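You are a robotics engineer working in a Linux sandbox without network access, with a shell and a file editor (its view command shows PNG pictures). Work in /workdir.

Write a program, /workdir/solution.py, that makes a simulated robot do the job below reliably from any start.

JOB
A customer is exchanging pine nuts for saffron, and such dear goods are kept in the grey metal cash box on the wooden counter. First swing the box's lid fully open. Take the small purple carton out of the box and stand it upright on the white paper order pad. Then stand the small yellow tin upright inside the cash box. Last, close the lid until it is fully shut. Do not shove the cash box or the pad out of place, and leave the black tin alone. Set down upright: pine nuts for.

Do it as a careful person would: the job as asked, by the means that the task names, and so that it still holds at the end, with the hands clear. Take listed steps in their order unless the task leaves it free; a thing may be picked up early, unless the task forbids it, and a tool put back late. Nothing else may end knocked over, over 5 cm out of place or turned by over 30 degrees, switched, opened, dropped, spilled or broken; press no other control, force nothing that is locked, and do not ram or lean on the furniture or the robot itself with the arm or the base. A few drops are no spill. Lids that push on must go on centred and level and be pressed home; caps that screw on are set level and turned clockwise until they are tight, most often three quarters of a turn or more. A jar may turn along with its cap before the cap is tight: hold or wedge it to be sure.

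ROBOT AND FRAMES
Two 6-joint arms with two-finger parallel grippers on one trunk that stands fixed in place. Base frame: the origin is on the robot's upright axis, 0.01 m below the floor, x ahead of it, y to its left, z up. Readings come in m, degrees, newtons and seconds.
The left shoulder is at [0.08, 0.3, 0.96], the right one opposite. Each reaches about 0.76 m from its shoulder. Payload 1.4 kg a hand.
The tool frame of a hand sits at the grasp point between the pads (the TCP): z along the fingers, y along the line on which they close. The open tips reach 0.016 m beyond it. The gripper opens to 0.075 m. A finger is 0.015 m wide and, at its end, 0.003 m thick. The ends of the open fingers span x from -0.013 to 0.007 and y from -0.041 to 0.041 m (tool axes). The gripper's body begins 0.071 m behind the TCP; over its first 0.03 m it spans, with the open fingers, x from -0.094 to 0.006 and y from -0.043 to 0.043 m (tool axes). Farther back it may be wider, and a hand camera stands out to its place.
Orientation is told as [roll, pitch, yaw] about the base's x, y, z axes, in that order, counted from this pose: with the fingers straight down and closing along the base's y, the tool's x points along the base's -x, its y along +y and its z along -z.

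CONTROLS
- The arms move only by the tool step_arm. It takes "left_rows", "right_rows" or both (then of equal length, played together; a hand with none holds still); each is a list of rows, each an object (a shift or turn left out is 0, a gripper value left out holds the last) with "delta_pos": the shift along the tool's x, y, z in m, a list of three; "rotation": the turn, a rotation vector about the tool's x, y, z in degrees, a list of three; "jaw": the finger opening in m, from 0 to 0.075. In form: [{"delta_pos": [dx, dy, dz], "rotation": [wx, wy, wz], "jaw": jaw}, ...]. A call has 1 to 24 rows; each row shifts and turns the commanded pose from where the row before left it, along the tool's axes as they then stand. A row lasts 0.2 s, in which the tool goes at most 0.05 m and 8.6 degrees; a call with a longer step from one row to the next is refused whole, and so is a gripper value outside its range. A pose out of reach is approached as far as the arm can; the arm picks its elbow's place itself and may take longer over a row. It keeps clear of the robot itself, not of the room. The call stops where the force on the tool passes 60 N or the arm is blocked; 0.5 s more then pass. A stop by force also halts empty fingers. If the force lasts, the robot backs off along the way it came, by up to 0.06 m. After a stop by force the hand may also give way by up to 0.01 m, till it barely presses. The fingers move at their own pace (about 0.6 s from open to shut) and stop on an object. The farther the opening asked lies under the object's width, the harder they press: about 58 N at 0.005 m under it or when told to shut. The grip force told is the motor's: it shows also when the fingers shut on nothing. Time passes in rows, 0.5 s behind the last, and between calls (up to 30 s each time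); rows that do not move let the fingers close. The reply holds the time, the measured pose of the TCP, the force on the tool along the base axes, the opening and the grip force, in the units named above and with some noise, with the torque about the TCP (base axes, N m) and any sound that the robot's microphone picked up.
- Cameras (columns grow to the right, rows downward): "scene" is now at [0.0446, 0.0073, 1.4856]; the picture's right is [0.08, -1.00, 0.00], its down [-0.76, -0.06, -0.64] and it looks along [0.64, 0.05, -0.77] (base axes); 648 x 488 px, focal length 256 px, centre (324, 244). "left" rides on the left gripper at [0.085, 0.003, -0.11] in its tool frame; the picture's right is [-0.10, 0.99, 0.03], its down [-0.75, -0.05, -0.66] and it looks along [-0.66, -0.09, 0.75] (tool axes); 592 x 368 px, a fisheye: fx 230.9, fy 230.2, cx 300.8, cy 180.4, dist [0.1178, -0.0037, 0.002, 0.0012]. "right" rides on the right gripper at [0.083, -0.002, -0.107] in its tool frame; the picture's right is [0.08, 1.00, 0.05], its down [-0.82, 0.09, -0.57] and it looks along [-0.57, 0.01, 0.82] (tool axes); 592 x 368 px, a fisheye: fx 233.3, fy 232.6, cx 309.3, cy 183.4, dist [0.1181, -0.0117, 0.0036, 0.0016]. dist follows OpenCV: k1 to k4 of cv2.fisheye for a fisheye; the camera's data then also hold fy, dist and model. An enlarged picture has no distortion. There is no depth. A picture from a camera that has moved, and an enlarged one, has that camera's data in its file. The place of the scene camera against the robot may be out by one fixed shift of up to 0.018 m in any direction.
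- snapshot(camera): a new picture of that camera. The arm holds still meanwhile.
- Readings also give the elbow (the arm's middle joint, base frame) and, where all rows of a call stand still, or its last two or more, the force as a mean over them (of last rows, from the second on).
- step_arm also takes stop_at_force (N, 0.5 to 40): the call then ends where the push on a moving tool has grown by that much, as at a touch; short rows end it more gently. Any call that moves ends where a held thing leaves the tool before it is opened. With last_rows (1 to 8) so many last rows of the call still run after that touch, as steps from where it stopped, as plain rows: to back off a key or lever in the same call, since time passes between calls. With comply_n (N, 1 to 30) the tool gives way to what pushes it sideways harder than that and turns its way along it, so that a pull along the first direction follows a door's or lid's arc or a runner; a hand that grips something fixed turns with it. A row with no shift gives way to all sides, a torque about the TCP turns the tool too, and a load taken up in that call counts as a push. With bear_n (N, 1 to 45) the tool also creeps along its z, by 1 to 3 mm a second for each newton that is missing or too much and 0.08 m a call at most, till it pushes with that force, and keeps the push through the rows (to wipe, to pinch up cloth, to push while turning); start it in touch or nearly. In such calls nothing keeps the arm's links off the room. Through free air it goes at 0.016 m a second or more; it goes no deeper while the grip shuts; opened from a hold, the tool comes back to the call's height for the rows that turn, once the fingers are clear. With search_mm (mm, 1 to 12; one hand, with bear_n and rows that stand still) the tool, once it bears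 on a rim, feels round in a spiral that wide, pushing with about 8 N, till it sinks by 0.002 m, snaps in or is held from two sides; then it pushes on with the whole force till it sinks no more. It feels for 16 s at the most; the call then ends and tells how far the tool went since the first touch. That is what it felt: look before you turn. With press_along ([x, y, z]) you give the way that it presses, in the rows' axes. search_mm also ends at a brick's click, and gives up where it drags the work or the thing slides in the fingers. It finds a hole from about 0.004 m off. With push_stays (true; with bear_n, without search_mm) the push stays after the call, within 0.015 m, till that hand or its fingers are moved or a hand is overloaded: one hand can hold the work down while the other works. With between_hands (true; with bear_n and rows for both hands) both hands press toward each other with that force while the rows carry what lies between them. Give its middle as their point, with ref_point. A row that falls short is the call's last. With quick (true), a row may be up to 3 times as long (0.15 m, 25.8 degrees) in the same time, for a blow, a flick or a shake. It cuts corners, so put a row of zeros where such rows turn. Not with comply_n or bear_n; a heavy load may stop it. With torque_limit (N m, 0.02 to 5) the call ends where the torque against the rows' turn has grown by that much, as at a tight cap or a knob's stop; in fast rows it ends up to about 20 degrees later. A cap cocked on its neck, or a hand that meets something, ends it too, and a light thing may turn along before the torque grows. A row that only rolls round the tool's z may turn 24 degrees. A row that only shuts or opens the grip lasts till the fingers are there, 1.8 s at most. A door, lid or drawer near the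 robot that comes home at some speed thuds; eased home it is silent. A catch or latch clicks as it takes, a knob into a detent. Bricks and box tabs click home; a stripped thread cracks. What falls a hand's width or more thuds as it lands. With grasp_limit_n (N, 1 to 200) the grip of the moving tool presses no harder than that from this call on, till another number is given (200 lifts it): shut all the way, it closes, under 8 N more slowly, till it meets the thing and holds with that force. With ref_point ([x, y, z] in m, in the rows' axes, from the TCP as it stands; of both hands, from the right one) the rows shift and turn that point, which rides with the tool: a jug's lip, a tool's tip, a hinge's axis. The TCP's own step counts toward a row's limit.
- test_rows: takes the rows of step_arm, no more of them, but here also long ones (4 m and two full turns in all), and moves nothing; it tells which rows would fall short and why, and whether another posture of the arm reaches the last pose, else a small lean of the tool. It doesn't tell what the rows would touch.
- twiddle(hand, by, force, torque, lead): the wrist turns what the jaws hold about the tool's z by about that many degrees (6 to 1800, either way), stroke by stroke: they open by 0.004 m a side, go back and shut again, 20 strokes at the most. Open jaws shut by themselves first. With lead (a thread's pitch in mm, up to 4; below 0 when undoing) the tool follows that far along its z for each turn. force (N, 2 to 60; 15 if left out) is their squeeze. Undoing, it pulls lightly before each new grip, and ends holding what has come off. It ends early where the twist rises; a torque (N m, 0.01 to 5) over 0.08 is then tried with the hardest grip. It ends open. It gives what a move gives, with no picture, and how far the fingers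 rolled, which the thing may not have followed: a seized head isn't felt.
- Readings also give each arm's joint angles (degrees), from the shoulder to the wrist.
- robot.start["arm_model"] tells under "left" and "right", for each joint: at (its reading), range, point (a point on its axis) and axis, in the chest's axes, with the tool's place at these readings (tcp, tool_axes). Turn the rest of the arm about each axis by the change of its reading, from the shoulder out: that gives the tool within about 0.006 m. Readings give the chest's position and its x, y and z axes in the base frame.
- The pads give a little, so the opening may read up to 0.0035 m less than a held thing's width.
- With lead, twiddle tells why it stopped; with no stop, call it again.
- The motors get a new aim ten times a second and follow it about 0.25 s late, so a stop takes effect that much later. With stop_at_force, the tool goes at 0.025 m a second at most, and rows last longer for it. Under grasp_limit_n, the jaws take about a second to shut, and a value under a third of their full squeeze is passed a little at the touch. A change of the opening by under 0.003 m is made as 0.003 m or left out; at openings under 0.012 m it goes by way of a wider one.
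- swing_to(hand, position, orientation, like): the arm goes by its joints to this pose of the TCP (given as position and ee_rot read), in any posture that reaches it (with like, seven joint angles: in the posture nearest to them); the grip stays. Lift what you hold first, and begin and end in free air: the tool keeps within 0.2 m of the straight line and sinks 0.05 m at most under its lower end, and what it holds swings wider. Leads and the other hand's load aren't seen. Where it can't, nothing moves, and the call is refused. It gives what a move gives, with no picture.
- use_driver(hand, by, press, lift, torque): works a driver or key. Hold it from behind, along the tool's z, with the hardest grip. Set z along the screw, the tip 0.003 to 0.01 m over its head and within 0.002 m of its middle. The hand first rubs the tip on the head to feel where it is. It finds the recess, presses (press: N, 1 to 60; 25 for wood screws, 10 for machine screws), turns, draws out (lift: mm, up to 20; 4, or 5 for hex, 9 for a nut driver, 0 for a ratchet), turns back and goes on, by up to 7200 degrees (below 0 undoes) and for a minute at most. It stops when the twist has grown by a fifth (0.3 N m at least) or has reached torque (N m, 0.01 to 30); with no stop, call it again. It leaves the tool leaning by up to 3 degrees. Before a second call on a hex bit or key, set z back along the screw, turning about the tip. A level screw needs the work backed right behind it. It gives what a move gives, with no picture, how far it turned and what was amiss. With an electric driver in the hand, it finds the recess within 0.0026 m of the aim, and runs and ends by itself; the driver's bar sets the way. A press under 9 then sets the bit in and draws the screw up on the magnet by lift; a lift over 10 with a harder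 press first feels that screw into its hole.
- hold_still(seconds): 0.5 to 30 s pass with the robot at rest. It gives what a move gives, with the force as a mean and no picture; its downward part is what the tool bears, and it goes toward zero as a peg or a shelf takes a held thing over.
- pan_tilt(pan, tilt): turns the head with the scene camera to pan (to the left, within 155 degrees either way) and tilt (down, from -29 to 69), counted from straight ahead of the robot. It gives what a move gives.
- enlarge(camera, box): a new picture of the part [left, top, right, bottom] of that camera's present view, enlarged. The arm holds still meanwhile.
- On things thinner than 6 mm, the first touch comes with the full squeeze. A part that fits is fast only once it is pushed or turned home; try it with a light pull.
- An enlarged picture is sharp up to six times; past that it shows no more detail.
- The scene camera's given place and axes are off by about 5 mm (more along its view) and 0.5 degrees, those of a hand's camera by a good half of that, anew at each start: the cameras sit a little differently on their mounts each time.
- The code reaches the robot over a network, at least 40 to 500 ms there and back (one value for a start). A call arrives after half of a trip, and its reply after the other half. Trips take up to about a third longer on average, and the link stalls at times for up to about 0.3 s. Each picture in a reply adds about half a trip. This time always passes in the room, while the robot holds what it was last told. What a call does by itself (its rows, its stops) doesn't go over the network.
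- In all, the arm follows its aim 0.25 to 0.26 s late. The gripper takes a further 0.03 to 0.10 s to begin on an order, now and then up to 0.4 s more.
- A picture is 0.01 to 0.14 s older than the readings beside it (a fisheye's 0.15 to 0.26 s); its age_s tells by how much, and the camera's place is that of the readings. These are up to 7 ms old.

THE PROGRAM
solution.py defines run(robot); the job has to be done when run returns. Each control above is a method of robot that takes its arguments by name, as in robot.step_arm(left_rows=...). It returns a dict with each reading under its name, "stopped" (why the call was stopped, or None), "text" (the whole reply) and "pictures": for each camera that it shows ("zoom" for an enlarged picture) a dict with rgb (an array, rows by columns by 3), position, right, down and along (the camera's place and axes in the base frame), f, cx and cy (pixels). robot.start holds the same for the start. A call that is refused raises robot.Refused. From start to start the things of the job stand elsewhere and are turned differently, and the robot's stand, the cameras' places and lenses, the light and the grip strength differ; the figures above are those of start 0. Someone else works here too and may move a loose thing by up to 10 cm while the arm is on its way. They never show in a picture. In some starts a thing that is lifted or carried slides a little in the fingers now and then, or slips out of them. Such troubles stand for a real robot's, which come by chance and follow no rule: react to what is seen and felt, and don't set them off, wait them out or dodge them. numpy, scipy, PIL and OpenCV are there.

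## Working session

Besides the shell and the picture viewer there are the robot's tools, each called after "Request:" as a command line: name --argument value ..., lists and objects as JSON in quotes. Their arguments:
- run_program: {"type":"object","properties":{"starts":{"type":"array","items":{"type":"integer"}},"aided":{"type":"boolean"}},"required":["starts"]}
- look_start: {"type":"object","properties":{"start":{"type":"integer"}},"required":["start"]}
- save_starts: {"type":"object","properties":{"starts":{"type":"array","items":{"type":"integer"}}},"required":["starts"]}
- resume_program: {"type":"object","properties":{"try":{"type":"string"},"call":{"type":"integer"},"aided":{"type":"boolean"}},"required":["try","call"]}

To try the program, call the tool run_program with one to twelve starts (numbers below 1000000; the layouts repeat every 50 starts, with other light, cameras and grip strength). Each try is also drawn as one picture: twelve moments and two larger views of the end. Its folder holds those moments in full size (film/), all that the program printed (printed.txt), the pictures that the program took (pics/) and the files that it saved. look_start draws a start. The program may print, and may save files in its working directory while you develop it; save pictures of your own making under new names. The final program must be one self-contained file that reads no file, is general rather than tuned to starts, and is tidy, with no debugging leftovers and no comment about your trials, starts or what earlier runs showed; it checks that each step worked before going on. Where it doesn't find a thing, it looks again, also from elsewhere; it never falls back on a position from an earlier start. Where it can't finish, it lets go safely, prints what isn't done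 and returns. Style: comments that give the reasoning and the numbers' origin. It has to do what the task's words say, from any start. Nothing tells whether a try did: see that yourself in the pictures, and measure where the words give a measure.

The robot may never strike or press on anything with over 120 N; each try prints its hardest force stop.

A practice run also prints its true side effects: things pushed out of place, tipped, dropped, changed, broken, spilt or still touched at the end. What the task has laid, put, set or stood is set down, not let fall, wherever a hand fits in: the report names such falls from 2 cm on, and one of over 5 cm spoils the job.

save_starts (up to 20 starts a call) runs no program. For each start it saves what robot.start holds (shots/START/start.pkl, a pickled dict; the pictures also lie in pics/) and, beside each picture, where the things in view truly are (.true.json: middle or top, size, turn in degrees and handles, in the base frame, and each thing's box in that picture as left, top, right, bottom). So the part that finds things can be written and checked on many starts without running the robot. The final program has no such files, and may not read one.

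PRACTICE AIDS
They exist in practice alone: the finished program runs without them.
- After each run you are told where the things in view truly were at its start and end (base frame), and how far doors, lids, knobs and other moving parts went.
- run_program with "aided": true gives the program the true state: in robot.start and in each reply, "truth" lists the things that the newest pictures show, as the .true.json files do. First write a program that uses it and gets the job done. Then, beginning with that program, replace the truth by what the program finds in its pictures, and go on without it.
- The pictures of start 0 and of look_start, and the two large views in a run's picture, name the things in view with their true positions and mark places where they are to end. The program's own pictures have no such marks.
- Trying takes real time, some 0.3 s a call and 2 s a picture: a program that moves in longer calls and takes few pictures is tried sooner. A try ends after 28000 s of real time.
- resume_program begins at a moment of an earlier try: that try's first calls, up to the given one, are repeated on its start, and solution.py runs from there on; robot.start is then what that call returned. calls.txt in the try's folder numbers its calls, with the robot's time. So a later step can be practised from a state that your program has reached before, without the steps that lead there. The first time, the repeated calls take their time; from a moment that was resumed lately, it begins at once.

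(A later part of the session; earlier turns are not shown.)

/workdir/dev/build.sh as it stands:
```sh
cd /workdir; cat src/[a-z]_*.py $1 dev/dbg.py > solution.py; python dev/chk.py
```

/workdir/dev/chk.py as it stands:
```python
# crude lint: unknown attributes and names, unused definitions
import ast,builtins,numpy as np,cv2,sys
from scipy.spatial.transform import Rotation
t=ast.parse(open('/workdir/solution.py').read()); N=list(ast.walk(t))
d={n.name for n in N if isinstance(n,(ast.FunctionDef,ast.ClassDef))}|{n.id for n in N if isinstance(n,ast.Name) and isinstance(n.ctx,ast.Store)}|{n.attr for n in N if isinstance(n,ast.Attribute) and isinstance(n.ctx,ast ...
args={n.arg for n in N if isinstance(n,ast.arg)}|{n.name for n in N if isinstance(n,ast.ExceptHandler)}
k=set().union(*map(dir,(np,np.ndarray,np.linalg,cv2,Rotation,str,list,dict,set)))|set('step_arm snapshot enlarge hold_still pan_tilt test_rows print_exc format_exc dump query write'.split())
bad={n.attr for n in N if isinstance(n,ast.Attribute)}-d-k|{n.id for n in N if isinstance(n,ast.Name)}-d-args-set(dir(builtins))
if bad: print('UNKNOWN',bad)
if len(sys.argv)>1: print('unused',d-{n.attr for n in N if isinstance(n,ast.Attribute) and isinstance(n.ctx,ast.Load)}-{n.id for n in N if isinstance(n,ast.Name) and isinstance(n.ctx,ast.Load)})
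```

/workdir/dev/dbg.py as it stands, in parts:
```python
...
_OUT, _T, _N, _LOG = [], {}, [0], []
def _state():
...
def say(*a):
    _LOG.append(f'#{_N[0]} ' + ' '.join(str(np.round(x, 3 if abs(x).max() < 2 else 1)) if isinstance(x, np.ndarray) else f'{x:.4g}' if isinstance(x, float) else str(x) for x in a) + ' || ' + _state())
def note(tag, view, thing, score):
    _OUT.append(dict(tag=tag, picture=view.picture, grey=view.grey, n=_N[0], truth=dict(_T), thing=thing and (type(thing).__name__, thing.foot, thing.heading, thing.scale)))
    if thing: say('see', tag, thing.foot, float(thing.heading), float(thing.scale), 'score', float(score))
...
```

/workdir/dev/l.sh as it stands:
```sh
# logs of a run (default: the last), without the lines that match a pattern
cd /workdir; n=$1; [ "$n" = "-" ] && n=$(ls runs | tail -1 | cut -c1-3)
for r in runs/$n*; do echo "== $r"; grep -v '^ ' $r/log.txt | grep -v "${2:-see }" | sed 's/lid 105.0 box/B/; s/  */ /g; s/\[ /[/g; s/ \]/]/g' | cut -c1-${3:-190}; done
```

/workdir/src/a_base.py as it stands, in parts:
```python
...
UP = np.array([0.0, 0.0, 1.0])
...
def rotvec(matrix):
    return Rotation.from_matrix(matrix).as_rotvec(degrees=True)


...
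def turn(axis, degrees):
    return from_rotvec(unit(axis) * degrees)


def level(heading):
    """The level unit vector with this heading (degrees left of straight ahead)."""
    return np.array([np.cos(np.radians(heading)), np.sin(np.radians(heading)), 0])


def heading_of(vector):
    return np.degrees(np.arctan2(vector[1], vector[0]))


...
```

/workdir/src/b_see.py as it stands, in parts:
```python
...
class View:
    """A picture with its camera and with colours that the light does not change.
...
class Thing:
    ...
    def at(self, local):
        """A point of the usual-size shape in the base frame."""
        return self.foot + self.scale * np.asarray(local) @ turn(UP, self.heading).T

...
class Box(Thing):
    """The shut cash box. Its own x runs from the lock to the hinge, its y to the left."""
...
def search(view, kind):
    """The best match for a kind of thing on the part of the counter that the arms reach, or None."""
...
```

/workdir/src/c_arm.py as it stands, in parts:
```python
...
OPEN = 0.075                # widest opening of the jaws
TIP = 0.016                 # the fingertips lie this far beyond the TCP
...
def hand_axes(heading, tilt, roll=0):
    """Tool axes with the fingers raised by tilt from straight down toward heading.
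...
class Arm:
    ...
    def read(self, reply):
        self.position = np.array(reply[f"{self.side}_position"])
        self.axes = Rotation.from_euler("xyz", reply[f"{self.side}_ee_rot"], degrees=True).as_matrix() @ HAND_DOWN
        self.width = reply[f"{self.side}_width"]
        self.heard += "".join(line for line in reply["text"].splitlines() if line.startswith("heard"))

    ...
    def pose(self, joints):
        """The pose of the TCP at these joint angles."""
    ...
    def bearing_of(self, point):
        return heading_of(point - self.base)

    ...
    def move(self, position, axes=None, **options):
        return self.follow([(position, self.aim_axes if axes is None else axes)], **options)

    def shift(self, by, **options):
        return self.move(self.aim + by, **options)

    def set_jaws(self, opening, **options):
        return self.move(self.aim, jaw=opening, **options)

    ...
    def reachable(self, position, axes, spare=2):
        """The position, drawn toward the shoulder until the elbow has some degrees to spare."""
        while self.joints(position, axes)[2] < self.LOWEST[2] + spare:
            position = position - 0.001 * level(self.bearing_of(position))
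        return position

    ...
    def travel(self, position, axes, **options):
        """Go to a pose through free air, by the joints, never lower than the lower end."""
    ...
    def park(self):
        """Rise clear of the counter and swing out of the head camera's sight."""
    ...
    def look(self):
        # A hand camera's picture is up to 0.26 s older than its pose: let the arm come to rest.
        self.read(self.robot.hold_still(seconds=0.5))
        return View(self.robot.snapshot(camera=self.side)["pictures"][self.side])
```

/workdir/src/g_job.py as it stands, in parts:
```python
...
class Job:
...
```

Request:
run_program --starts '[65]' --aided true

```text
start 65: the program ran to its end; ended at 240 s after 198 calls; force stops 0; side effects: cash box was pushed out of place; picture: runs/071_start65/film.png
truly, at the start (base frame, m): cash box lid middle [0.49, 0.125, 0.976], turned to -0.0 degrees (shut 0.0, open 105.0); saffron carton middle [0.472, 0.125, 0.934], turned 89.0 degrees; order pad middle [0.599, -0.167, 0.904], turned -144.0 degrees; pine nut tin middle [0.432, -0.126, 0.931], turned -48.0 degrees; pepper tin middle [0.408, -0.267, 0.931], turned 105.0 degrees; cash box middle [0.492, 0.125, 0.927], turned -91.0 degrees; cash register drawer middle [0.648, -0.487, 0.934], slid to 0.0 (shut 0.0, open 0.24); cash register void key middle [0.627, -0.338, 1.069], slid to -0.0 (shut 0.0, open 0.004); cash register drawer release key middle [0.631, -0.39, 1.069], slid to -0.0 (shut 0.0, open 0.004); cash register total key middle [0.64, -0.494, 1.069], slid to -0.0 (shut 0.0, open 0.004); cash register bag key middle [0.676, -0.334, 1.069], slid to -0.0 (shut 0.0, open 0.004); cash register juice key middle [0.681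, -0.386, 1.069], slid to -0.0 (shut 0.0, open 0.004); cash register chestnuts key middle [0.685, -0.437, 1.069], slid to -0.0 (shut 0.0, open 0.004)
truly, at the end (base frame, m): cash box lid middle [0.572, 0.102, 0.976], turned to -0.0 degrees (shut 0.0, open 105.0); order pad middle [0.599, -0.167, 0.904], turned -144.0 degrees; pine nut tin middle [0.432, -0.126, 0.931], turned -48.0 degrees; cash box middle [0.574, 0.101, 0.927], turned -114.0 degrees; pepper tin middle [0.408, -0.267, 0.931], turned 105.0 degrees; cash register drawer release key middle [0.631, -0.39, 1.069], slid to -0.0 (shut 0.0, open 0.004); cash register void key middle [0.627, -0.338, 1.069], slid to -0.0 (shut 0.0, open 0.004); cash register total key middle [0.64, -0.494, 1.069], slid to -0.0 (shut 0.0, open 0.004); cash register juice key middle [0.681, -0.386, 1.069], slid to -0.0 (shut 0.0, open 0.004); cash register chestnuts key middle [0.685, -0.437, 1.069], slid to -0.0 (shut 0.0, open 0.004); cash register bag key middle [0.676, -0.334, 1.069], slid to -0.0 (shut 0.0, open 0.004); cash register drawer middle [0.648, -0.487, 0.934], slid to 0.0 (shut 0.0, open 0.24); cash register parsley key middle [0.69, -0.489, 1.069], slid to -0.0 (shut 0.0, open 0.004)
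truly, parts that move: cash box lid turns from 0 (shut) to 105 (open) degrees: -0 at the start, -0 to -0 on the way, -0 at the end; cash register drawer slides from 0 (shut) to 240 (open) mm: 0 at the start, 0 to 0 on the way, 0 at the end; cash register void key slides from 0 (shut) to 4 (open) mm: -0 at the start, -0 to -0 on the way, -0 at the end; cash register drawer release key slides from 0 (shut) to 4 (open) mm: -0 at the start, -0 to -0 on the way, -0 at the end; cash register total key slides from 0 (shut) to 4 (open) mm: -0 at the start, -0 to -0 on the way, -0 at the end; cash register bag key slides from 0 (shut) to 4 (open) mm: -0 at the start, -0 to -0 on the way, -0 at the end; cash register juice key slides from 0 (shut) to 4 (open) mm: -0 at the start, -0 to -0 on the way, -0 at the end; cash register chestnuts key slides from 0 (shut) to 4 (open) mm: -0 at the start, -0 to -0 on the way, -0 at the end
24 -90 0 lead 34.5 z [64. 62. 58. 58. 58. 57. 57. 57. 57. 53.] lag [-0.  2.  2.  6. 10. 13. 17. 21. 25. 25.]
42 -90 0 lead 16.7 z [63. 63. 62. 62. 62. 61. 61. 61. 61. 61.] lag [-1.  3.  6. 10. 14. 17. 21. 25. 29. 33.]
32 0 0 lead 28.2 z [63. 63. 63. 62. 62. 62. 61. 61. 60. 59.] lag [-1.  3.  7. 10. 14. 18. 21. 25. 28. 31.]
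45 0 0 lead 24.1 z [59. 59. 59. 58. 58. 57. 57. 57. 57. 57.] lag [-5. -1.  3.  6. 10. 13. 17. 21. 25. 29.]
32 -45 0 lead 37.8 z [59. 58. 57. 56. 56. 56. 56. 55. 55. 55.] lag [-5. -2.  1.  4.  8. 12. 16. 19. 23. 27.]
42 -90 0.075 lead 26.7 z [57. 57. 57. 57. 57. 57. 56. 56. 56. 56.] lag [-7. -3.  1.  5.  9. 13. 16. 20. 24. 28.]
```

```bash
cd /workdir; cat dev/w.py; python dev/w.py 071_start65 3
```

```text
from see import *
import see
o=pickle.load(open(f'runs/{sys.argv[1]}/out.pkl','rb')); cols=int(sys.argv[2]); I=[int(a) for a in sys.argv[3:]] or range(len(o)); ims=[]
for i in I:
    e=o[i]; v=View(e['picture']); t=e['thing'] and getattr(see,e['thing'][0])(*e['thing'][1:])
    im=draw(v,[t]); ims.append(im[::-1,::-1].copy() if v.eye[2]<1.4 else im)
w=min(592,1700//cols); mont(ims,'pics/m.png',cols,(w,int(w*0.68)),[f"{i} {o[i]['tag']}" for i in I])
```

View /workdir/runs/071_start65/film.png

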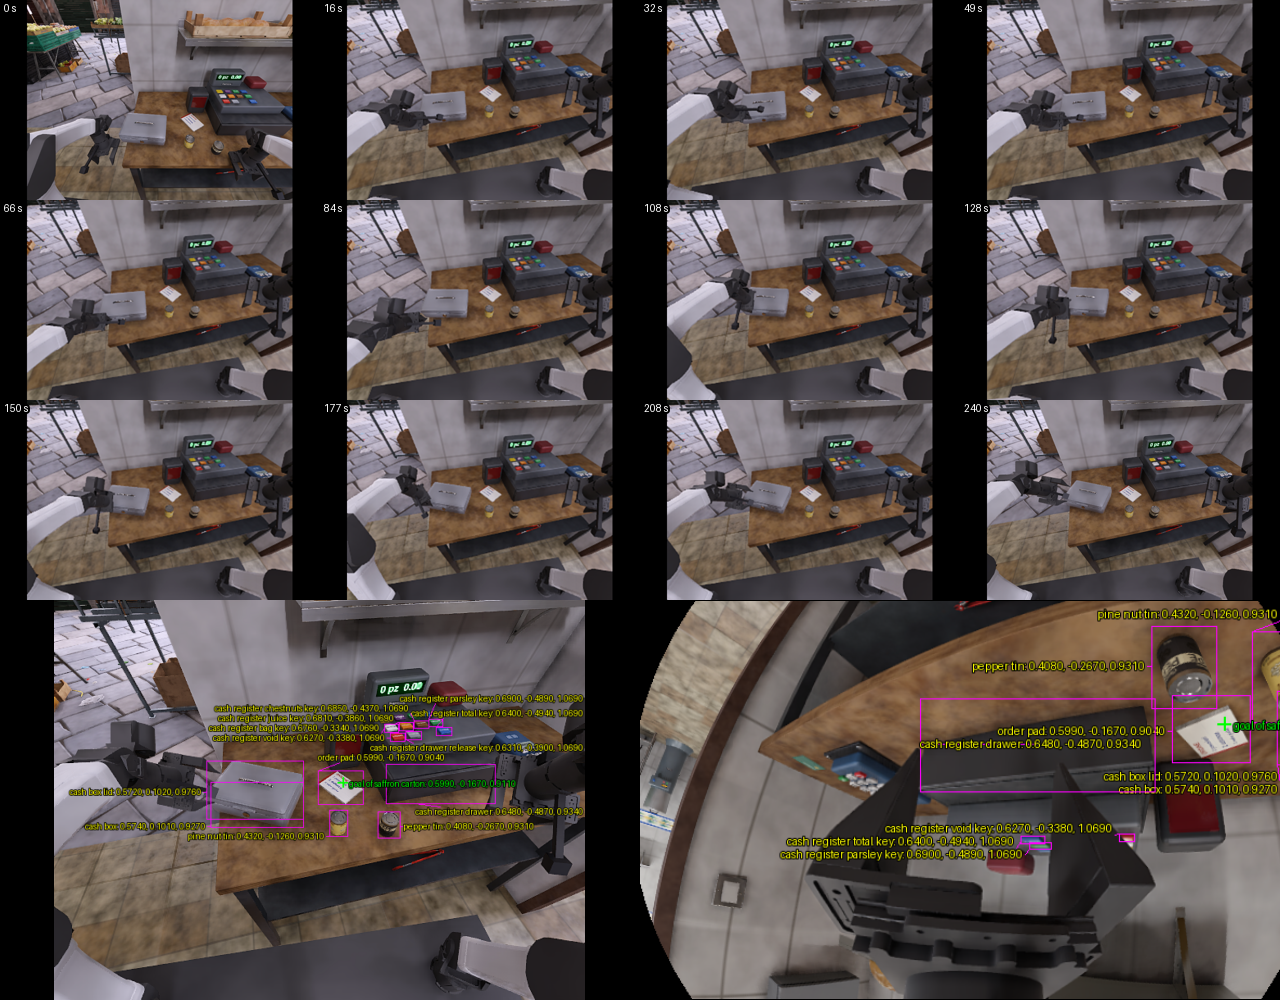

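View /workdir/pics/m.png

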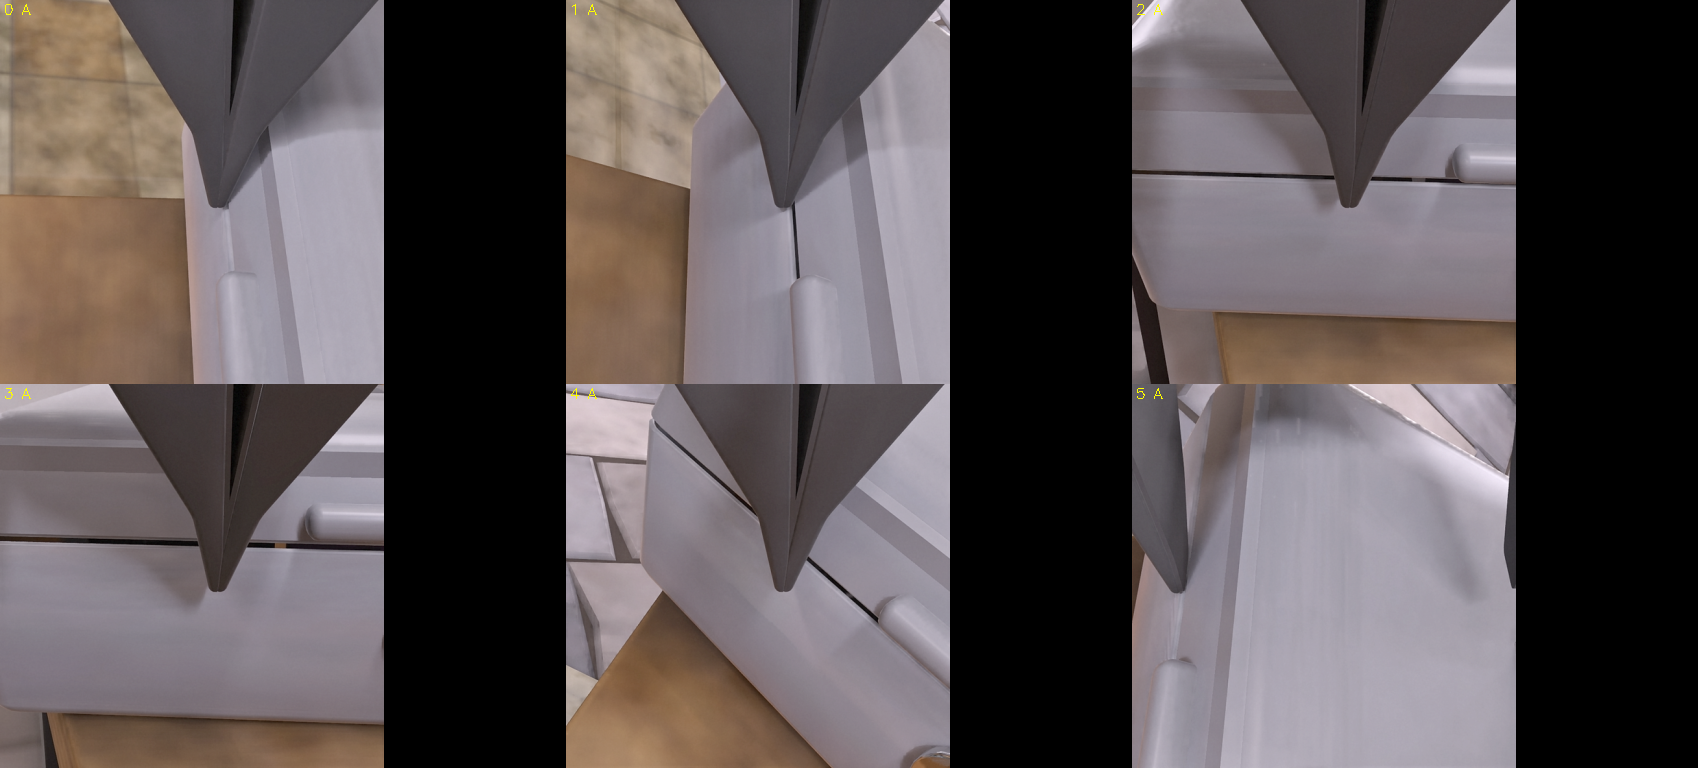

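```bash
cd /workdir; cat > dev/x_lib.py <<'EOF'
def true_box():
    l=_T['cash box lid']; pv=np.array(l['pivot']); u=pv-l['handles'][0]; u[2]=0; b=_T['cash box']
    return Box([*b['centre'][:2],b['foot_top_z'][0]],heading_of(u),b['size'][0]/0.254)
def wrench(arm, position, axes, force, torque=np.zeros(3)):
    joints = arm.joints(position, axes); p0, R0 = arm.pose(joints); tau = []; torque=torque+np.cross(0.014*axes[:,2],force)
    for step in 0.01*np.eye(6):
        p, R = arm.pose(joints+step); tau.append(((p-p0)@force + np.radians(rotvec(R@R0.T))@torque)/np.radians(0.01))
    return arm.pose(np.clip(joints+np.degrees(np.array(tau)/arm.STIFFNESS),arm.LOWEST,arm.HIGHEST))
def both(robot, seq, **opt):
    kw={}
    for goals in seq:
        for a,(p,R) in goals.items():
            kw.setdefault(a.side+'_rows',[]).append(dict(delta_pos=((p-a.aim)@a.aim_axes).tolist(),rotation=rotvec(a.aim_axes.T@R).tolist())); a.aim,a.aim_axes=p,R
    r=robot.step_arm(**kw,**opt)
    for a in goals: a.read(r)
    return r
def kk(): return np.r_[_T['cash box lid']['pivot'][0],_T['cash box lid']['handles'][0][0],_T['cash box']['centre'][0],_T['cash box lid']['centre'][0]].sum()
def zoom(robot,arm,box=(240,130,380,230)):
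    arm.look(); note(arm.side,View(robot.enlarge(camera=arm.side,box=list(box))['pictures']['zoom']),None,0)
EOF
cat > dev/x_nail.py <<'EOF'
def run(robot):
    job=Job(robot); job.right.park(); job.left.park(); job.head.look(); A,B=job.left,job.right
    box=true_box(); spot=box.at((0.0,-0.06,0.087)); bx=hand_axes(B.bearing_of(spot),45); pb=spot-TIP*bx[:,2]
    B.travel(pb+0.06*UP,bx,jaw=0); B.move(pb,step=0.01); B.move(*wrench(B,pb,bx,-14*UP),step=0.01)
    for tilt,roll,w in ((24,-90,0),(40,-90,0),(30,0,0),(32,-45,0),(42,-90,OPEN)):
        box=true_box(); u=level(box.heading); ax=hand_axes(box.heading,tilt,roll); tipo=ax@[0,w/2,TIP]
        p=box.at((-0.0855,0.06,0.072 if roll else 0.068))-tipo
        A.travel(p+0.06*UP-0.03*u,ax,jaw=w); A.move(p-0.025*u,step=0.015); A.move(p+0.01*u,step=0.005); out=[]; z0=A.position[2]
        for D in (0,1,2,3,4,5,6,7,8,10,12,14,17,20):
            F=(4+0.15*D)*u-D*UP; A.move(*wrench(A,A.position,A.axes,F,np.cross(w/2*ax[:,1],F)),step=0.005)
            out.append(f'{D}:{(A.position[2]+tipo[2]-box.foot[2])*1000:.1f}')
            if D==3: zoom(robot,A)
            if A.position[2]<z0-0.022: break
        print(tilt,roll,w,' '.join(out),_state()[:34])
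        A.move(A.position,A.axes,step=0.01); A.move(p-0.03*u,ax,step=0.01); A.shift(0.06*UP)
EOF
sh dev/build.sh "dev/x_lib.py dev/x_nail.py"
```

```text
(no output)
```

Request:
run_program --starts '[65]' --aided true

```text
start 65: the program ran to its end; ended at 176 s after 124 calls; force stops 0; side effects: cash box lid is still touched; picture: runs/072_start65/film.png
truly, at the start (base frame, m): cash box lid middle [0.49, 0.125, 0.976], turned to -0.0 degrees (shut 0.0, open 105.0); saffron carton middle [0.472, 0.125, 0.934], turned 89.0 degrees; order pad middle [0.599, -0.167, 0.904], turned -144.0 degrees; pine nut tin middle [0.432, -0.126, 0.931], turned -48.0 degrees; pepper tin middle [0.408, -0.267, 0.931], turned 105.0 degrees; cash box middle [0.492, 0.125, 0.927], turned -91.0 degrees; cash register drawer middle [0.648, -0.487, 0.934], slid to 0.0 (shut 0.0, open 0.24); cash register void key middle [0.627, -0.338, 1.069], slid to -0.0 (shut 0.0, open 0.004); cash register drawer release key middle [0.631, -0.39, 1.069], slid to -0.0 (shut 0.0, open 0.004); cash register total key middle [0.64, -0.494, 1.069], slid to -0.0 (shut 0.0, open 0.004); cash register bag key middle [0.676, -0.334, 1.069], slid to -0.0 (shut 0.0, open 0.004); cash register juice key middle [0.681, -0.386, 1.069], slid to -0.0 (shut 0.0, open 0.004); cash register chestnuts key middle [0.685, -0.437, 1.069], slid to -0.0 (shut 0.0, open 0.004)
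truly, at the end (base frame, m): cash box lid middle [0.49, 0.125, 0.976], turned to -0.0 degrees (shut 0.0, open 105.0); order pad middle [0.599, -0.167, 0.904], turned -144.0 degrees; pine nut tin middle [0.432, -0.126, 0.931], turned -48.0 degrees; cash box middle [0.493, 0.125, 0.927], turned -91.0 degrees; cash register void key middle [0.627, -0.338, 1.069], slid to -0.0 (shut 0.0, open 0.004); cash register bag key middle [0.676, -0.334, 1.069], slid to -0.0 (shut 0.0, open 0.004)
truly, parts that move: cash box lid turns from 0 (shut) to 105 (open) degrees: -0 at the start, -0 to -0 on the way, -0 at the end; cash register drawer slides from 0 (shut) to 240 (open) mm: 0 at the start, 0 to 0 on the way, 0 at the end; cash register void key slides from 0 (shut) to 4 (open) mm: -0 at the start, -0 to -0 on the way, -0 at the end; cash register drawer release key slides from 0 (shut) to 4 (open) mm: -0 at the start, -0 to -0 on the way, -0 at the end; cash register total key slides from 0 (shut) to 4 (open) mm: -0 at the start, -0 to -0 on the way, -0 at the end; cash register bag key slides from 0 (shut) to 4 (open) mm: -0 at the start, -0 to -0 on the way, -0 at the end; cash register juice key slides from 0 (shut) to 4 (open) mm: -0 at the start, -0 to -0 on the way, -0 at the end; cash register chestnuts key slides from 0 (shut) to 4 (open) mm: -0 at the start, -0 to -0 on the way, -0 at the end
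24 -90 0 0:69.2 1:69.1 2:68.9 3:68.7 4:68.4 5:66.3 6:63.4 7:59.1 8:57.1 10:56.7 12:56.2 14:55.7 17:55.1 20:52.6 lid -0.0 box 0,0 y0 t0 carton [0.4
40 -90 0 0:62.2 1:61.9 2:61.6 3:61.3 4:61.1 5:60.7 6:60.7 7:60.5 8:60.2 10:59.7 12:59.2 14:58.3 17:53.7 20:52.5 lid -0.0 box 0,0 y0 t0 carton [0.4
30 0 0 0:64.8 1:64.6 2:64.4 3:64.2 4:64.2 5:63.9 6:63.8 7:63.9 8:63.7 10:63.4 12:62.8 14:59.8 17:36.0 lid -0.0 box 0,0 y0 t0
32 -45 0 0:67.2 1:67.0 2:66.1 3:64.2 4:58.0 5:56.1 6:55.9 7:55.6 8:55.4 10:55.1 12:54.8 14:54.2 17:53.8 20:52.9 lid -0.0 box 1,0 y0 t0
42 -90 0.075 0:67.3 1:67.0 2:66.3 3:64.5 4:60.3 5:59.6 6:59.4 7:59.1 8:59.0 10:58.5 12:57.6 14:57.1 17:55.0 20:51.9 lid -0.0 box 1,0 y0 t0
```

```bash
cd /workdir; grep -h "TEST" runs/06[0-8]*/log.txt | cut -c1-330 | sort -u -k3 | head -8; grep -h '!!' runs/06[0-8]*/log.txt | cut -c1-200 | head; python dev/w.py 072_start65 5
```

```text
#116 TEST left hand would fall short: row 1 (row 1: the arm would meet the other arm; short by 0.017 m and 4.0 degrees; another posture of the arm reaches the last pose) right hand would fall short: row 1 (row 1: the arm would meet the other arm; short by 0.007 m and 1.0 degrees; another posture of the arm re || lid 0.1 box 8,0 
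#120 TEST left hand would fall short: row 1, 2 (row 1: the arm would meet the other arm; short by 0.018 m and 5.0 degrees; another posture of the arm reaches the last pose) right hand would fall short: row 1 (row 1: the arm would meet the other arm; short by 0.02 m and 4.0 degrees; another posture of the arm  || lid 0.1 box 7,0 
#118 TEST left hand would fall short: row 1, 2 (row 1: the arm would meet the other arm; short by 0.021 m and 6.0 degrees; another posture of the arm reaches the last pose) right hand would fall short: row 1 (row 1: the arm would meet the other arm; short by 0.02 m and 4.0 degrees; no clear posture reaches th || lid 0.1 box 7,0 
#122 TEST left hand would fall short: row 1, 2, 4, 7 (row 1: the arm would meet the other arm; short by 0.014 m and 4.0 degrees; another posture of the arm reaches the last pose) right hand would fall short: row 1, 2 (row 1: the arm would meet the other arm; short by 0.008 m and 2.0 degrees; another posture o || lid 0.1 box 7,0 
#125 TEST left hand would fall short: row 2 (row 2: the arm would meet the other arm; short by 0.003 m and 1.0 degrees; no clear posture reaches the last pose from here; it does with the tool turned by [-15.0, 2.0, -3.0] degrees about the base axes) || lid 0.0 box 4,-1 y0 t1
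#71 TEST left hand would fall short: row 5 (row 5: the arm would meet the other arm; short by 0.004 m and 1.0 degrees; another posture of the arm reaches the last pose) || lid -0.0 box 22,-42 y8 t0
#114 !! stopped in row 4 (right hand): the arm was blocked; the commanded pose is now the measured one [] || lid 0.0 box 8,-1 y-1 t0 carton [0.544, -0.038, 0.931] t0 y93
#123 !! stopped in row 5 (right hand): the arm was blocked; the commanded pose is now the measured one [] || lid 0.0 box 7,-1 y0 t0 carton [0.455, 0.056, 0.934] t0 y87
#128 !! stopped in row 2 (right hand): the arm was blocked; the commanded pose is now the measured one [] || lid 0.0 box 4,-1 y0 t0 carton [0.54, -0.038, 0.931] t0 y95
#80 !! stopped in row 1 (left hand): the arm was blocked (hand on the other arm); the commanded pose is now the measured one [] || lid 0.0 box 10,-5 y1 t0 carton [0.575, 0.023, 0.926] t0 y96
#79 !! stopped in row 2 (left hand): the arm was blocked (hand on the other arm); the commanded pose is now the measured one [] || lid -0.0 box 17,-45 y9 t0 carton [0.555, -0.086, 0.931] t0 y104
#140 !! stopped in row 2 (left hand): the arm was blocked (hand on the other arm); the commanded pose is now the measured one [] || lid 0.0 box 3,-2 y-1 t0 carton [0.568, 0.027, 0.926] t0 y94
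#122 !! stopped in row 2 (left hand): the arm was blocked (hand on the other arm); the commanded pose is now the measured one [] || lid 0.0 box 2,-1 y-1 t0 carton [0.539, -0.038, 0.931] t0 y94
#116 !! stopped in row 2 (right hand): the arm was blocked; the commanded pose is now the measured one [] || lid 0.0 box 5,1 y-2 t0 carton [0.542, -0.036, 0.931] t0 y93
#116 !! stopped in row 2 (right hand): the arm was blocked; the commanded pose is now the measured one [] || lid 0.0 box 4,-2 y0 t0 carton [0.554, -0.009, 0.94] t0 y78
#117 !! stopped in row 2 (right hand): the arm was blocked; the commanded pose is now the measured one [] || lid 0.1 box 5,0 y-1 t0 carton [0.537, 0.047, 0.931] t0 y79
```

View /workdir/pics/m.png

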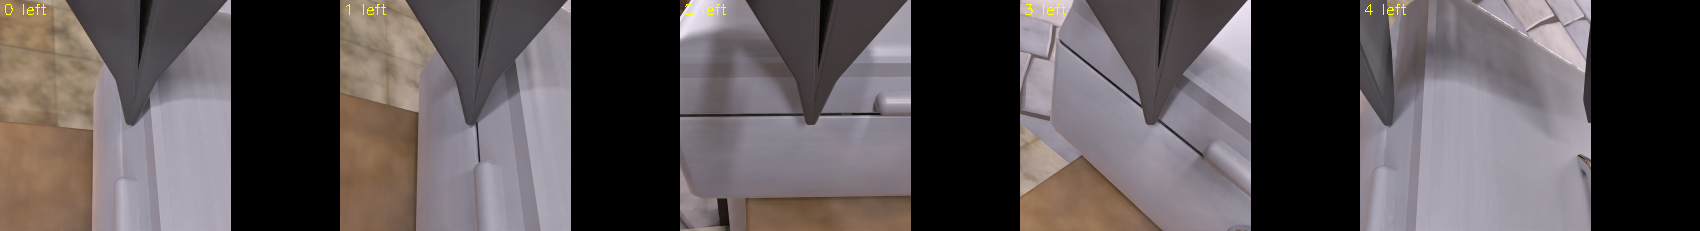

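```bash
cd /workdir; cat > dev/x_corner.py <<'EOF'
def run(robot):
    job=Job(robot); job.right.park(); job.left.park(); job.head.look(); A,B=job.left,job.right
    box=true_box(); spot=box.at((0.05,-0.06,0.087)); bx=hand_axes(B.bearing_of(spot),55); pb=B.reachable(spot-TIP*bx[:,2],bx,8)
    B.travel(B.reachable(pb+0.05*UP,bx),bx,jaw=0); B.move(pb,step=0.01); B.move(*wrench(B,pb,bx,-12*UP),step=0.01)
    for tilt,w,dr in ((35,0.04,0),(48,0.04,0),(48,0.04,4),(48,0.04,-4),(58,0.025,0)):
        box=true_box(); b=level(box.heading-45); ax=turn(b,dr)@hand_axes(box.heading-45,tilt,0); tipo=ax@[-0.01,0,TIP]
        p=box.at((-0.0855,0.127,0.07))+w/2*b-tipo
        A.travel(p+0.06*UP-0.04*b,ax,jaw=w,grasp_limit_n=200); A.move(p-0.03*b,step=0.015); A.move(p+0.012*b,step=0.005); out=[]; z0=A.position[2]
        st=lambda:f'{(A.position[2]+tipo[2]-box.foot[2])*1000:.1f}'
        for D in (0,2,3,4,5,6,7,8):
            F=5*b-D*UP; A.move(*wrench(A,A.position,ax,F),step=0.005); out.append(f'{D}:{st()}')
            if A.position[2]<z0-0.022: break
        zoom(robot,A,(200,110,420,250)); A.move(*wrench(A,A.position,ax,5*b-3*UP),step=0.005)
        for f in (6,12,25,200):
            A.set_jaws(0,grasp_limit_n=f); out.append(f"S{f}:w{A.width*1000:.1f},z{st()},l{abs(_T['cash box lid']['now'])}")
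            if A.width<0.005: break
        zoom(robot,A,(200,110,420,250)); print(tilt,w,dr,' '.join(out),_state()[:26])
        A.move(A.position,A.axes,step=0.01,jaw=w); A.move(p-0.04*b,ax,step=0.01); A.shift(0.06*UP)
EOF
sh dev/build.sh "dev/x_lib.py dev/x_corner.py"
```

```text
(no output)
```

Request:
run_program --starts '[65]' --aided true

```text
start 65: the program ran to its end; ended at 188 s after 132 calls; force stops 0; side effects: the hand isn't clear of cash box lid; picture: runs/073_start65/film.png
truly, at the start (base frame, m): cash box lid middle [0.49, 0.125, 0.976], turned to -0.0 degrees (shut 0.0, open 105.0); saffron carton middle [0.472, 0.125, 0.934], turned 89.0 degrees; order pad middle [0.599, -0.167, 0.904], turned -144.0 degrees; pine nut tin middle [0.432, -0.126, 0.931], turned -48.0 degrees; pepper tin middle [0.408, -0.267, 0.931], turned 105.0 degrees; cash box middle [0.492, 0.125, 0.927], turned -91.0 degrees; cash register drawer middle [0.648, -0.487, 0.934], slid to 0.0 (shut 0.0, open 0.24); cash register void key middle [0.627, -0.338, 1.069], slid to -0.0 (shut 0.0, open 0.004); cash register drawer release key middle [0.631, -0.39, 1.069], slid to -0.0 (shut 0.0, open 0.004); cash register total key middle [0.64, -0.494, 1.069], slid to -0.0 (shut 0.0, open 0.004); cash register bag key middle [0.676, -0.334, 1.069], slid to -0.0 (shut 0.0, open 0.004); cash register juice key middle [0.681, -0.386, 1.069], slid to -0.0 (shut 0.0, open 0.004); cash register chestnuts key middle [0.685, -0.437, 1.069], slid to -0.0 (shut 0.0, open 0.004)
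truly, at the end (base frame, m): cash box lid middle [0.521, 0.091, 0.976], turned to -0.0 degrees (shut 0.0, open 105.0); order pad middle [0.599, -0.167, 0.904], turned -144.0 degrees; pine nut tin middle [0.432, -0.126, 0.931], turned -48.0 degrees; cash box middle [0.523, 0.091, 0.927], turned -96.0 degrees; pepper tin middle [0.408, -0.267, 0.931], turned 105.0 degrees; cash register void key middle [0.627, -0.338, 1.069], slid to -0.0 (shut 0.0, open 0.004); cash register bag key middle [0.676, -0.334, 1.069], slid to -0.0 (shut 0.0, open 0.004); cash register granita key middle [0.726, -0.33, 1.069], slid to -0.0 (shut 0.0, open 0.004)
truly, parts that move: cash box lid turns from 0 (shut) to 105 (open) degrees: -0 at the start, -0 to -0 on the way, -0 at the end; cash register drawer slides from 0 (shut) to 240 (open) mm: 0 at the start, 0 to 0 on the way, 0 at the end; cash register void key slides from 0 (shut) to 4 (open) mm: -0 at the start, -0 to -0 on the way, -0 at the end; cash register drawer release key slides from 0 (shut) to 4 (open) mm: -0 at the start, -0 to -0 on the way, -0 at the end; cash register total key slides from 0 (shut) to 4 (open) mm: -0 at the start, -0 to -0 on the way, -0 at the end; cash register bag key slides from 0 (shut) to 4 (open) mm: -0 at the start, -0 to -0 on the way, -0 at the end; cash register juice key slides from 0 (shut) to 4 (open) mm: -0 at the start, -0 to -0 on the way, -0 at the end; cash register chestnuts key slides from 0 (shut) to 4 (open) mm: -0 at the start, -0 to -0 on the way, -0 at the end
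35 0.04 0 0:68.2 2:67.8 3:67.4 4:66.7 5:64.9 6:61.2 7:59.7 8:59.4 S6:w37.8,z60.3,l0.0 S12:w37.8,z60.3,l0.0 S25:w31.0,z59.9,l0.0 S200:w0.0,z58.5,l0.0 lid -0.0 box 0,0 y0 t0
48 0.04 0 0:66.5 2:69.5 3:69.1 4:68.5 5:66.4 6:64.0 7:62.8 8:61.1 S6:w36.9,z62.1,l0.0 S12:w36.9,z62.1,l0.0 S25:w29.5,z62.0,l0.0 S200:w0.0,z60.3,l0.0 lid -0.0 box 10,-11 y-1 t0
48 0.04 4 0:69.1 2:68.6 3:68.5 4:65.5 5:63.8 6:61.7 7:61.4 8:61.2 S6:w37.2,z62.3,l0.0 S12:w37.2,z62.3,l0.0 S25:w36.6,z62.2,l0.0 S200:w0.0,z62.2,l0.0 lid -0.0 box 16,-20 y-3 t0
48 0.04 -4 0:70.6 2:70.2 3:69.7 4:69.4 5:66.9 6:62.6 7:62.1 8:61.8 S6:w33.8,z62.6,l0.0 S12:w31.6,z62.4,l0.0 S25:w13.9,z61.4,l0.0 S200:w0.0,z59.6,l0.0 lid -0.0 box 26,-32 y-4 t0
58 0.025 0 0:74.2 2:74.1 3:73.9 4:72.7 5:70.0 6:64.2 7:48.0 8:24.3 S6:w0.0,z23.7,l0.0 lid -0.0 box 29,-34 y-5 t0
```

```bash
cd /workdir; cat > dev/x_probe.py <<'EOF'
import re
def run(robot):
    job=Job(robot); job.right.park(); job.left.park(); job.head.look(); A,B=job.left,job.right
    pa=np.array([0.47,0.12,1.12]); bx=hand_axes(85,90,0)
    for roll,zs in ((-90,(0,0.02,0.04,0.06,0.08)),(90,(0,0.02,0.04,0.06,0.08)),(0,(-0.11,-0.085,-0.05,-0.02,0,0.02,0.045,0.07,0.095,0.115))):
        B.travel(np.array([0.4,-0.06,1.12]),bx,jaw=0); A.travel(pa,hand_axes(0,90,roll),jaw=OPEN); print('roll',roll,zs)
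        for back in (-0.03,-0.015,0,0.02,0.04,0.06,0.08,0.1,0.12,0.14,0.17):
            out=[]
            for z in zs:
                p0=np.array([pa[0]-back,-0.06,pa[2]+z])
                rows=[dict(delta_pos=((p0-B.aim)@B.aim_axes).tolist())]+[dict(delta_pos=(np.array([0,0.008,0])@B.aim_axes).tolist())]*23
                t=robot.test_rows(right_rows=rows)['text']; m=re.search(r'\(row (\d+): ([^;]*); short by ([\d.]+)',t)
                out.append('  .' if not m else f"{180-8*(int(m[1])-1)+float(m[3])*1000:3.0f}"+('' if 'other arm' in m[2] else '?'))
            print(f'{back*1000:4.0f}',' '.join(out))
    A.park(); B.park(); box=true_box(); spot=box.at((-0.07,0,0.087))
    for arm,ax in ((B,hand_axes(box.heading,85,-90)),(A,hand_axes(box.heading-30,40,-90))):
        p=spot-TIP*ax[:,2]; arm.travel(p+0.05*UP,ax,jaw=0); arm.move(p-0.01*UP,step=0.01); p,ax=arm.position,arm.axes
        for D in range(14,50,3):
            aim=wrench(arm,p,ax,-D*UP); ok=arm.move(*aim,step=0.015)
            say(D,ok,(arm.position-aim[0])*1000,arm.joints(*aim)-arm.joints(arm.position,arm.axes),robot.hold_still(seconds=0.5)[arm.side+'_ft_force'])
            if not ok: break
        arm.move(p+0.05*UP,ax); arm.park()
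EOF
sh dev/build.sh "dev/x_lib.py dev/x_probe.py"
```

```text
(no output)
```

Request:
run_program --starts '[65]' --aided true

```text
start 65: the program ran to its end; ended at 171 s after 279 calls; force stops 0; side effects: none; picture: runs/074_start65/film.png
truly, at the start (base frame, m): cash box lid middle [0.49, 0.125, 0.976], turned to -0.0 degrees (shut 0.0, open 105.0); saffron carton middle [0.472, 0.125, 0.934], turned 89.0 degrees; order pad middle [0.599, -0.167, 0.904], turned -144.0 degrees; pine nut tin middle [0.432, -0.126, 0.931], turned -48.0 degrees; pepper tin middle [0.408, -0.267, 0.931], turned 105.0 degrees; cash box middle [0.492, 0.125, 0.927], turned -91.0 degrees; cash register drawer middle [0.648, -0.487, 0.934], slid to 0.0 (shut 0.0, open 0.24); cash register void key middle [0.627, -0.338, 1.069], slid to -0.0 (shut 0.0, open 0.004); cash register drawer release key middle [0.631, -0.39, 1.069], slid to -0.0 (shut 0.0, open 0.004); cash register total key middle [0.64, -0.494, 1.069], slid to -0.0 (shut 0.0, open 0.004); cash register bag key middle [0.676, -0.334, 1.069], slid to -0.0 (shut 0.0, open 0.004); cash register juice key middle [0.681, -0.386, 1.069], slid to -0.0 (shut 0.0, open 0.004); cash register chestnuts key middle [0.685, -0.437, 1.069], slid to -0.0 (shut 0.0, open 0.004)
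truly, at the end (base frame, m): cash box lid middle [0.49, 0.125, 0.976], turned to -0.0 degrees (shut 0.0, open 105.0); saffron carton middle [0.472, 0.125, 0.934], turned 89.0 degrees; order pad middle [0.599, -0.167, 0.904], turned -144.0 degrees; pine nut tin middle [0.432, -0.126, 0.931], turned -48.0 degrees; pepper tin middle [0.408, -0.267, 0.931], turned 105.0 degrees; cash register drawer release key middle [0.631, -0.39, 1.069], slid to -0.0 (shut 0.0, open 0.004); cash register void key middle [0.627, -0.338, 1.069], slid to -0.0 (shut 0.0, open 0.004); cash register total key middle [0.64, -0.494, 1.069], slid to -0.0 (shut 0.0, open 0.004); cash register juice key middle [0.681, -0.386, 1.069], slid to -0.0 (shut 0.0, open 0.004); cash register chestnuts key middle [0.685, -0.437, 1.069], slid to -0.0 (shut 0.0, open 0.004); cash register bag key middle [0.676, -0.334, 1.069], slid to -0.0 (shut 0.0, open 0.004); cash register parsley key middle [0.69, -0.489, 1.069], slid to -0.0 (shut 0.0, open 0.004); cash register drawer middle [0.648, -0.487, 0.934], slid to 0.0 (shut 0.0, open 0.24); cash box middle [0.492, 0.125, 0.927], turned -91.0 degrees; cash register wine key middle [0.731, -0.381, 1.069], slid to -0.0 (shut 0.0, open 0.004); cash register oil key middle [0.735, -0.433, 1.069], slid to -0.0 (shut 0.0, open 0.004)
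truly, parts that move: cash box lid turns from 0 (shut) to 105 (open) degrees: -0 at the start, -0 to -0 on the way, -0 at the end; cash register drawer slides from 0 (shut) to 240 (open) mm: 0 at the start, 0 to 0 on the way, 0 at the end; cash register void key slides from 0 (shut) to 4 (open) mm: -0 at the start, -0 to -0 on the way, -0 at the end; cash register drawer release key slides from 0 (shut) to 4 (open) mm: -0 at the start, -0 to -0 on the way, -0 at the end; cash register total key slides from 0 (shut) to 4 (open) mm: -0 at the start, -0 to -0 on the way, -0 at the end; cash register bag key slides from 0 (shut) to 4 (open) mm: -0 at the start, -0 to -0 on the way, -0 at the end; cash register juice key slides from 0 (shut) to 4 (open) mm: -0 at the start, -0 to -0 on the way, -0 at the end; cash register chestnuts key slides from 0 (shut) to 4 (open) mm: -0 at the start, -0 to -0 on the way, -0 at the end
roll -90 (0, 0.02, 0.04, 0.06, 0.08)
 -30   .   .   .   .   .
 -15   .   .   .   .   .
   0   .   .   .   .   .
  20   .   .   .   .   .
  40   .   .   .   .   .
  60   .   .   .   .   .
  80   .   .   .   .   .
 100   .   .   .   .   .
 120   .   .   .   .   .
 140   3   0   .   .   .
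 170   5   0   4   4   3
roll 90 (0, 0.02, 0.04, 0.06, 0.08)
 -30   .   .   .   .   .
 -15   .   .   .   .   .
   0   .   .   .   .   .
  20   .   .   .   .   .
  40   .   .   .   .   .
  60   .   .   .   .   .
  80   .   .   .   .   .
 100  16  13   7   7   7
 120  58  49  30  30  30
 140  93  89  81  81  81
 170  94  90  93  93  93
roll 0 (-0.11, -0.085, -0.05, -0.02, 0, 0.02, 0.045, 0.07, 0.095, 0.115)
 -30   .   .   .   .   .   .   .   .   .   .
 -15   .   .   .   .   .   .   .   .   .   .
   0   .   .   .   .   .   .   .   .   .   .
  20   .   .   .   .   .   .   .   .   .   .
  40   .   .   .   .   .   .   .   .   .   .
  60   .   .   .   .   .   .   .   .   .   .
  80   .   .   .   .   .   .   .   .   .   .
 100   .   .   .   .   .   .   .   .   .   .
 120   .   .   .  -1   7  15  13   .   .   .
 140   .   .   .   2  24  45  49  41  38  38
 170   .   .   .   3  24  45  50  44  50  50
```

```bash
cd /workdir; sh dev/l.sh - | sed 's/||.*//'
```

```text
== runs/074_start65
#240 14 True [4.9 9.3 75.7] [-0.1 4.7 3.3 7.8 3.1 2.8] [1.0, 0.4, 12.3] 
#242 17 True [7.4 12.4 91.9] [0. 5.8 3.9 9. 3.7 3.3] [0.8, 2.9, 15.3] 
#244 20 True [9.2 16.9 107.3] [-0. 6.8 4.6 10.5 4.4 3.9] [0.1, 1.8, 17.6] 
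#246 23 True [11.6 21.3 121.4] [-0. 7.8 5. 12.2 5.1 4.5] [-0.1, -1.2, 20.9] 
#248 26 True [14.2 27.2 137.] [-0. 9. 5.5 13.6 5.5 5.] [1.3, 0.5, 23.7] 
#250 29 True [17.4 33.7 147.3] [-0. 9.5 6.1 15.3 6.3 5.6] [1.6, 1.4, 25.8] 
#252 32 True [21.4 40.4 162.3] [0.1 10.6 6.9 16.4 6.9 6.] [1.2, 2.1, 27.6] 
#254 35 True [23.9 48.6 176.4] [-0.1 11.6 7.4 18.2 7.7 6.7] [1.0, -0.4, 31.8] 
#256 38 True [27.9 57.3 190.8] [-0.1 12.6 8.1 20. 8.3 7.3] [1.2, 3.5, 34.2] 
#257 !! stopped in row 2 (right hand): the arm was blocked (hand on something outside); the commanded pose is now the measured one [] 
#258 41 False [32.9 62.9 225.4] [0. 15.3 8.3 26. 10. 9.7] [-2.3, -6.0, 3.2] 
#266 14 True [52.7 -24.9 70.9] [-0.2 3.6 3.8 11.4 4.4 1.9] [-2.8, -0.1, 13.7] 
#268 17 True [66.2 -31.2 80.5] [-0.2 4.1 4.5 13.9 5.4 2.1] [0.4, -1.0, 17.0] 
#270 20 True [79.9 -37.5 87.5] [-0.3 4.6 5. 16.5 6.4 2.6] [0.7, -1.2, 18.6] 
#272 23 True [94.7 -44.4 96.9] [-0.2 5.4 5.9 19. 7.3 2.9] [0.1, -2.2, 21.1] 
#274 26 True [110.1 -51.6 104.2] [-0.2 6.1 6.7 21.5 8.4 3.5] [-0.4, -1.7, 24.0] 
#275 !! stopped in row 2 (left hand): the arm was blocked (hand on something outside); the commanded pose is now the measured one [] 
#276 29 False [137.9 -66.1 127.1] [-0.2 7.2 7.7 28.3 10.9 4.8] [0.7, 0.7, 0.8] 
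#279 end 
```

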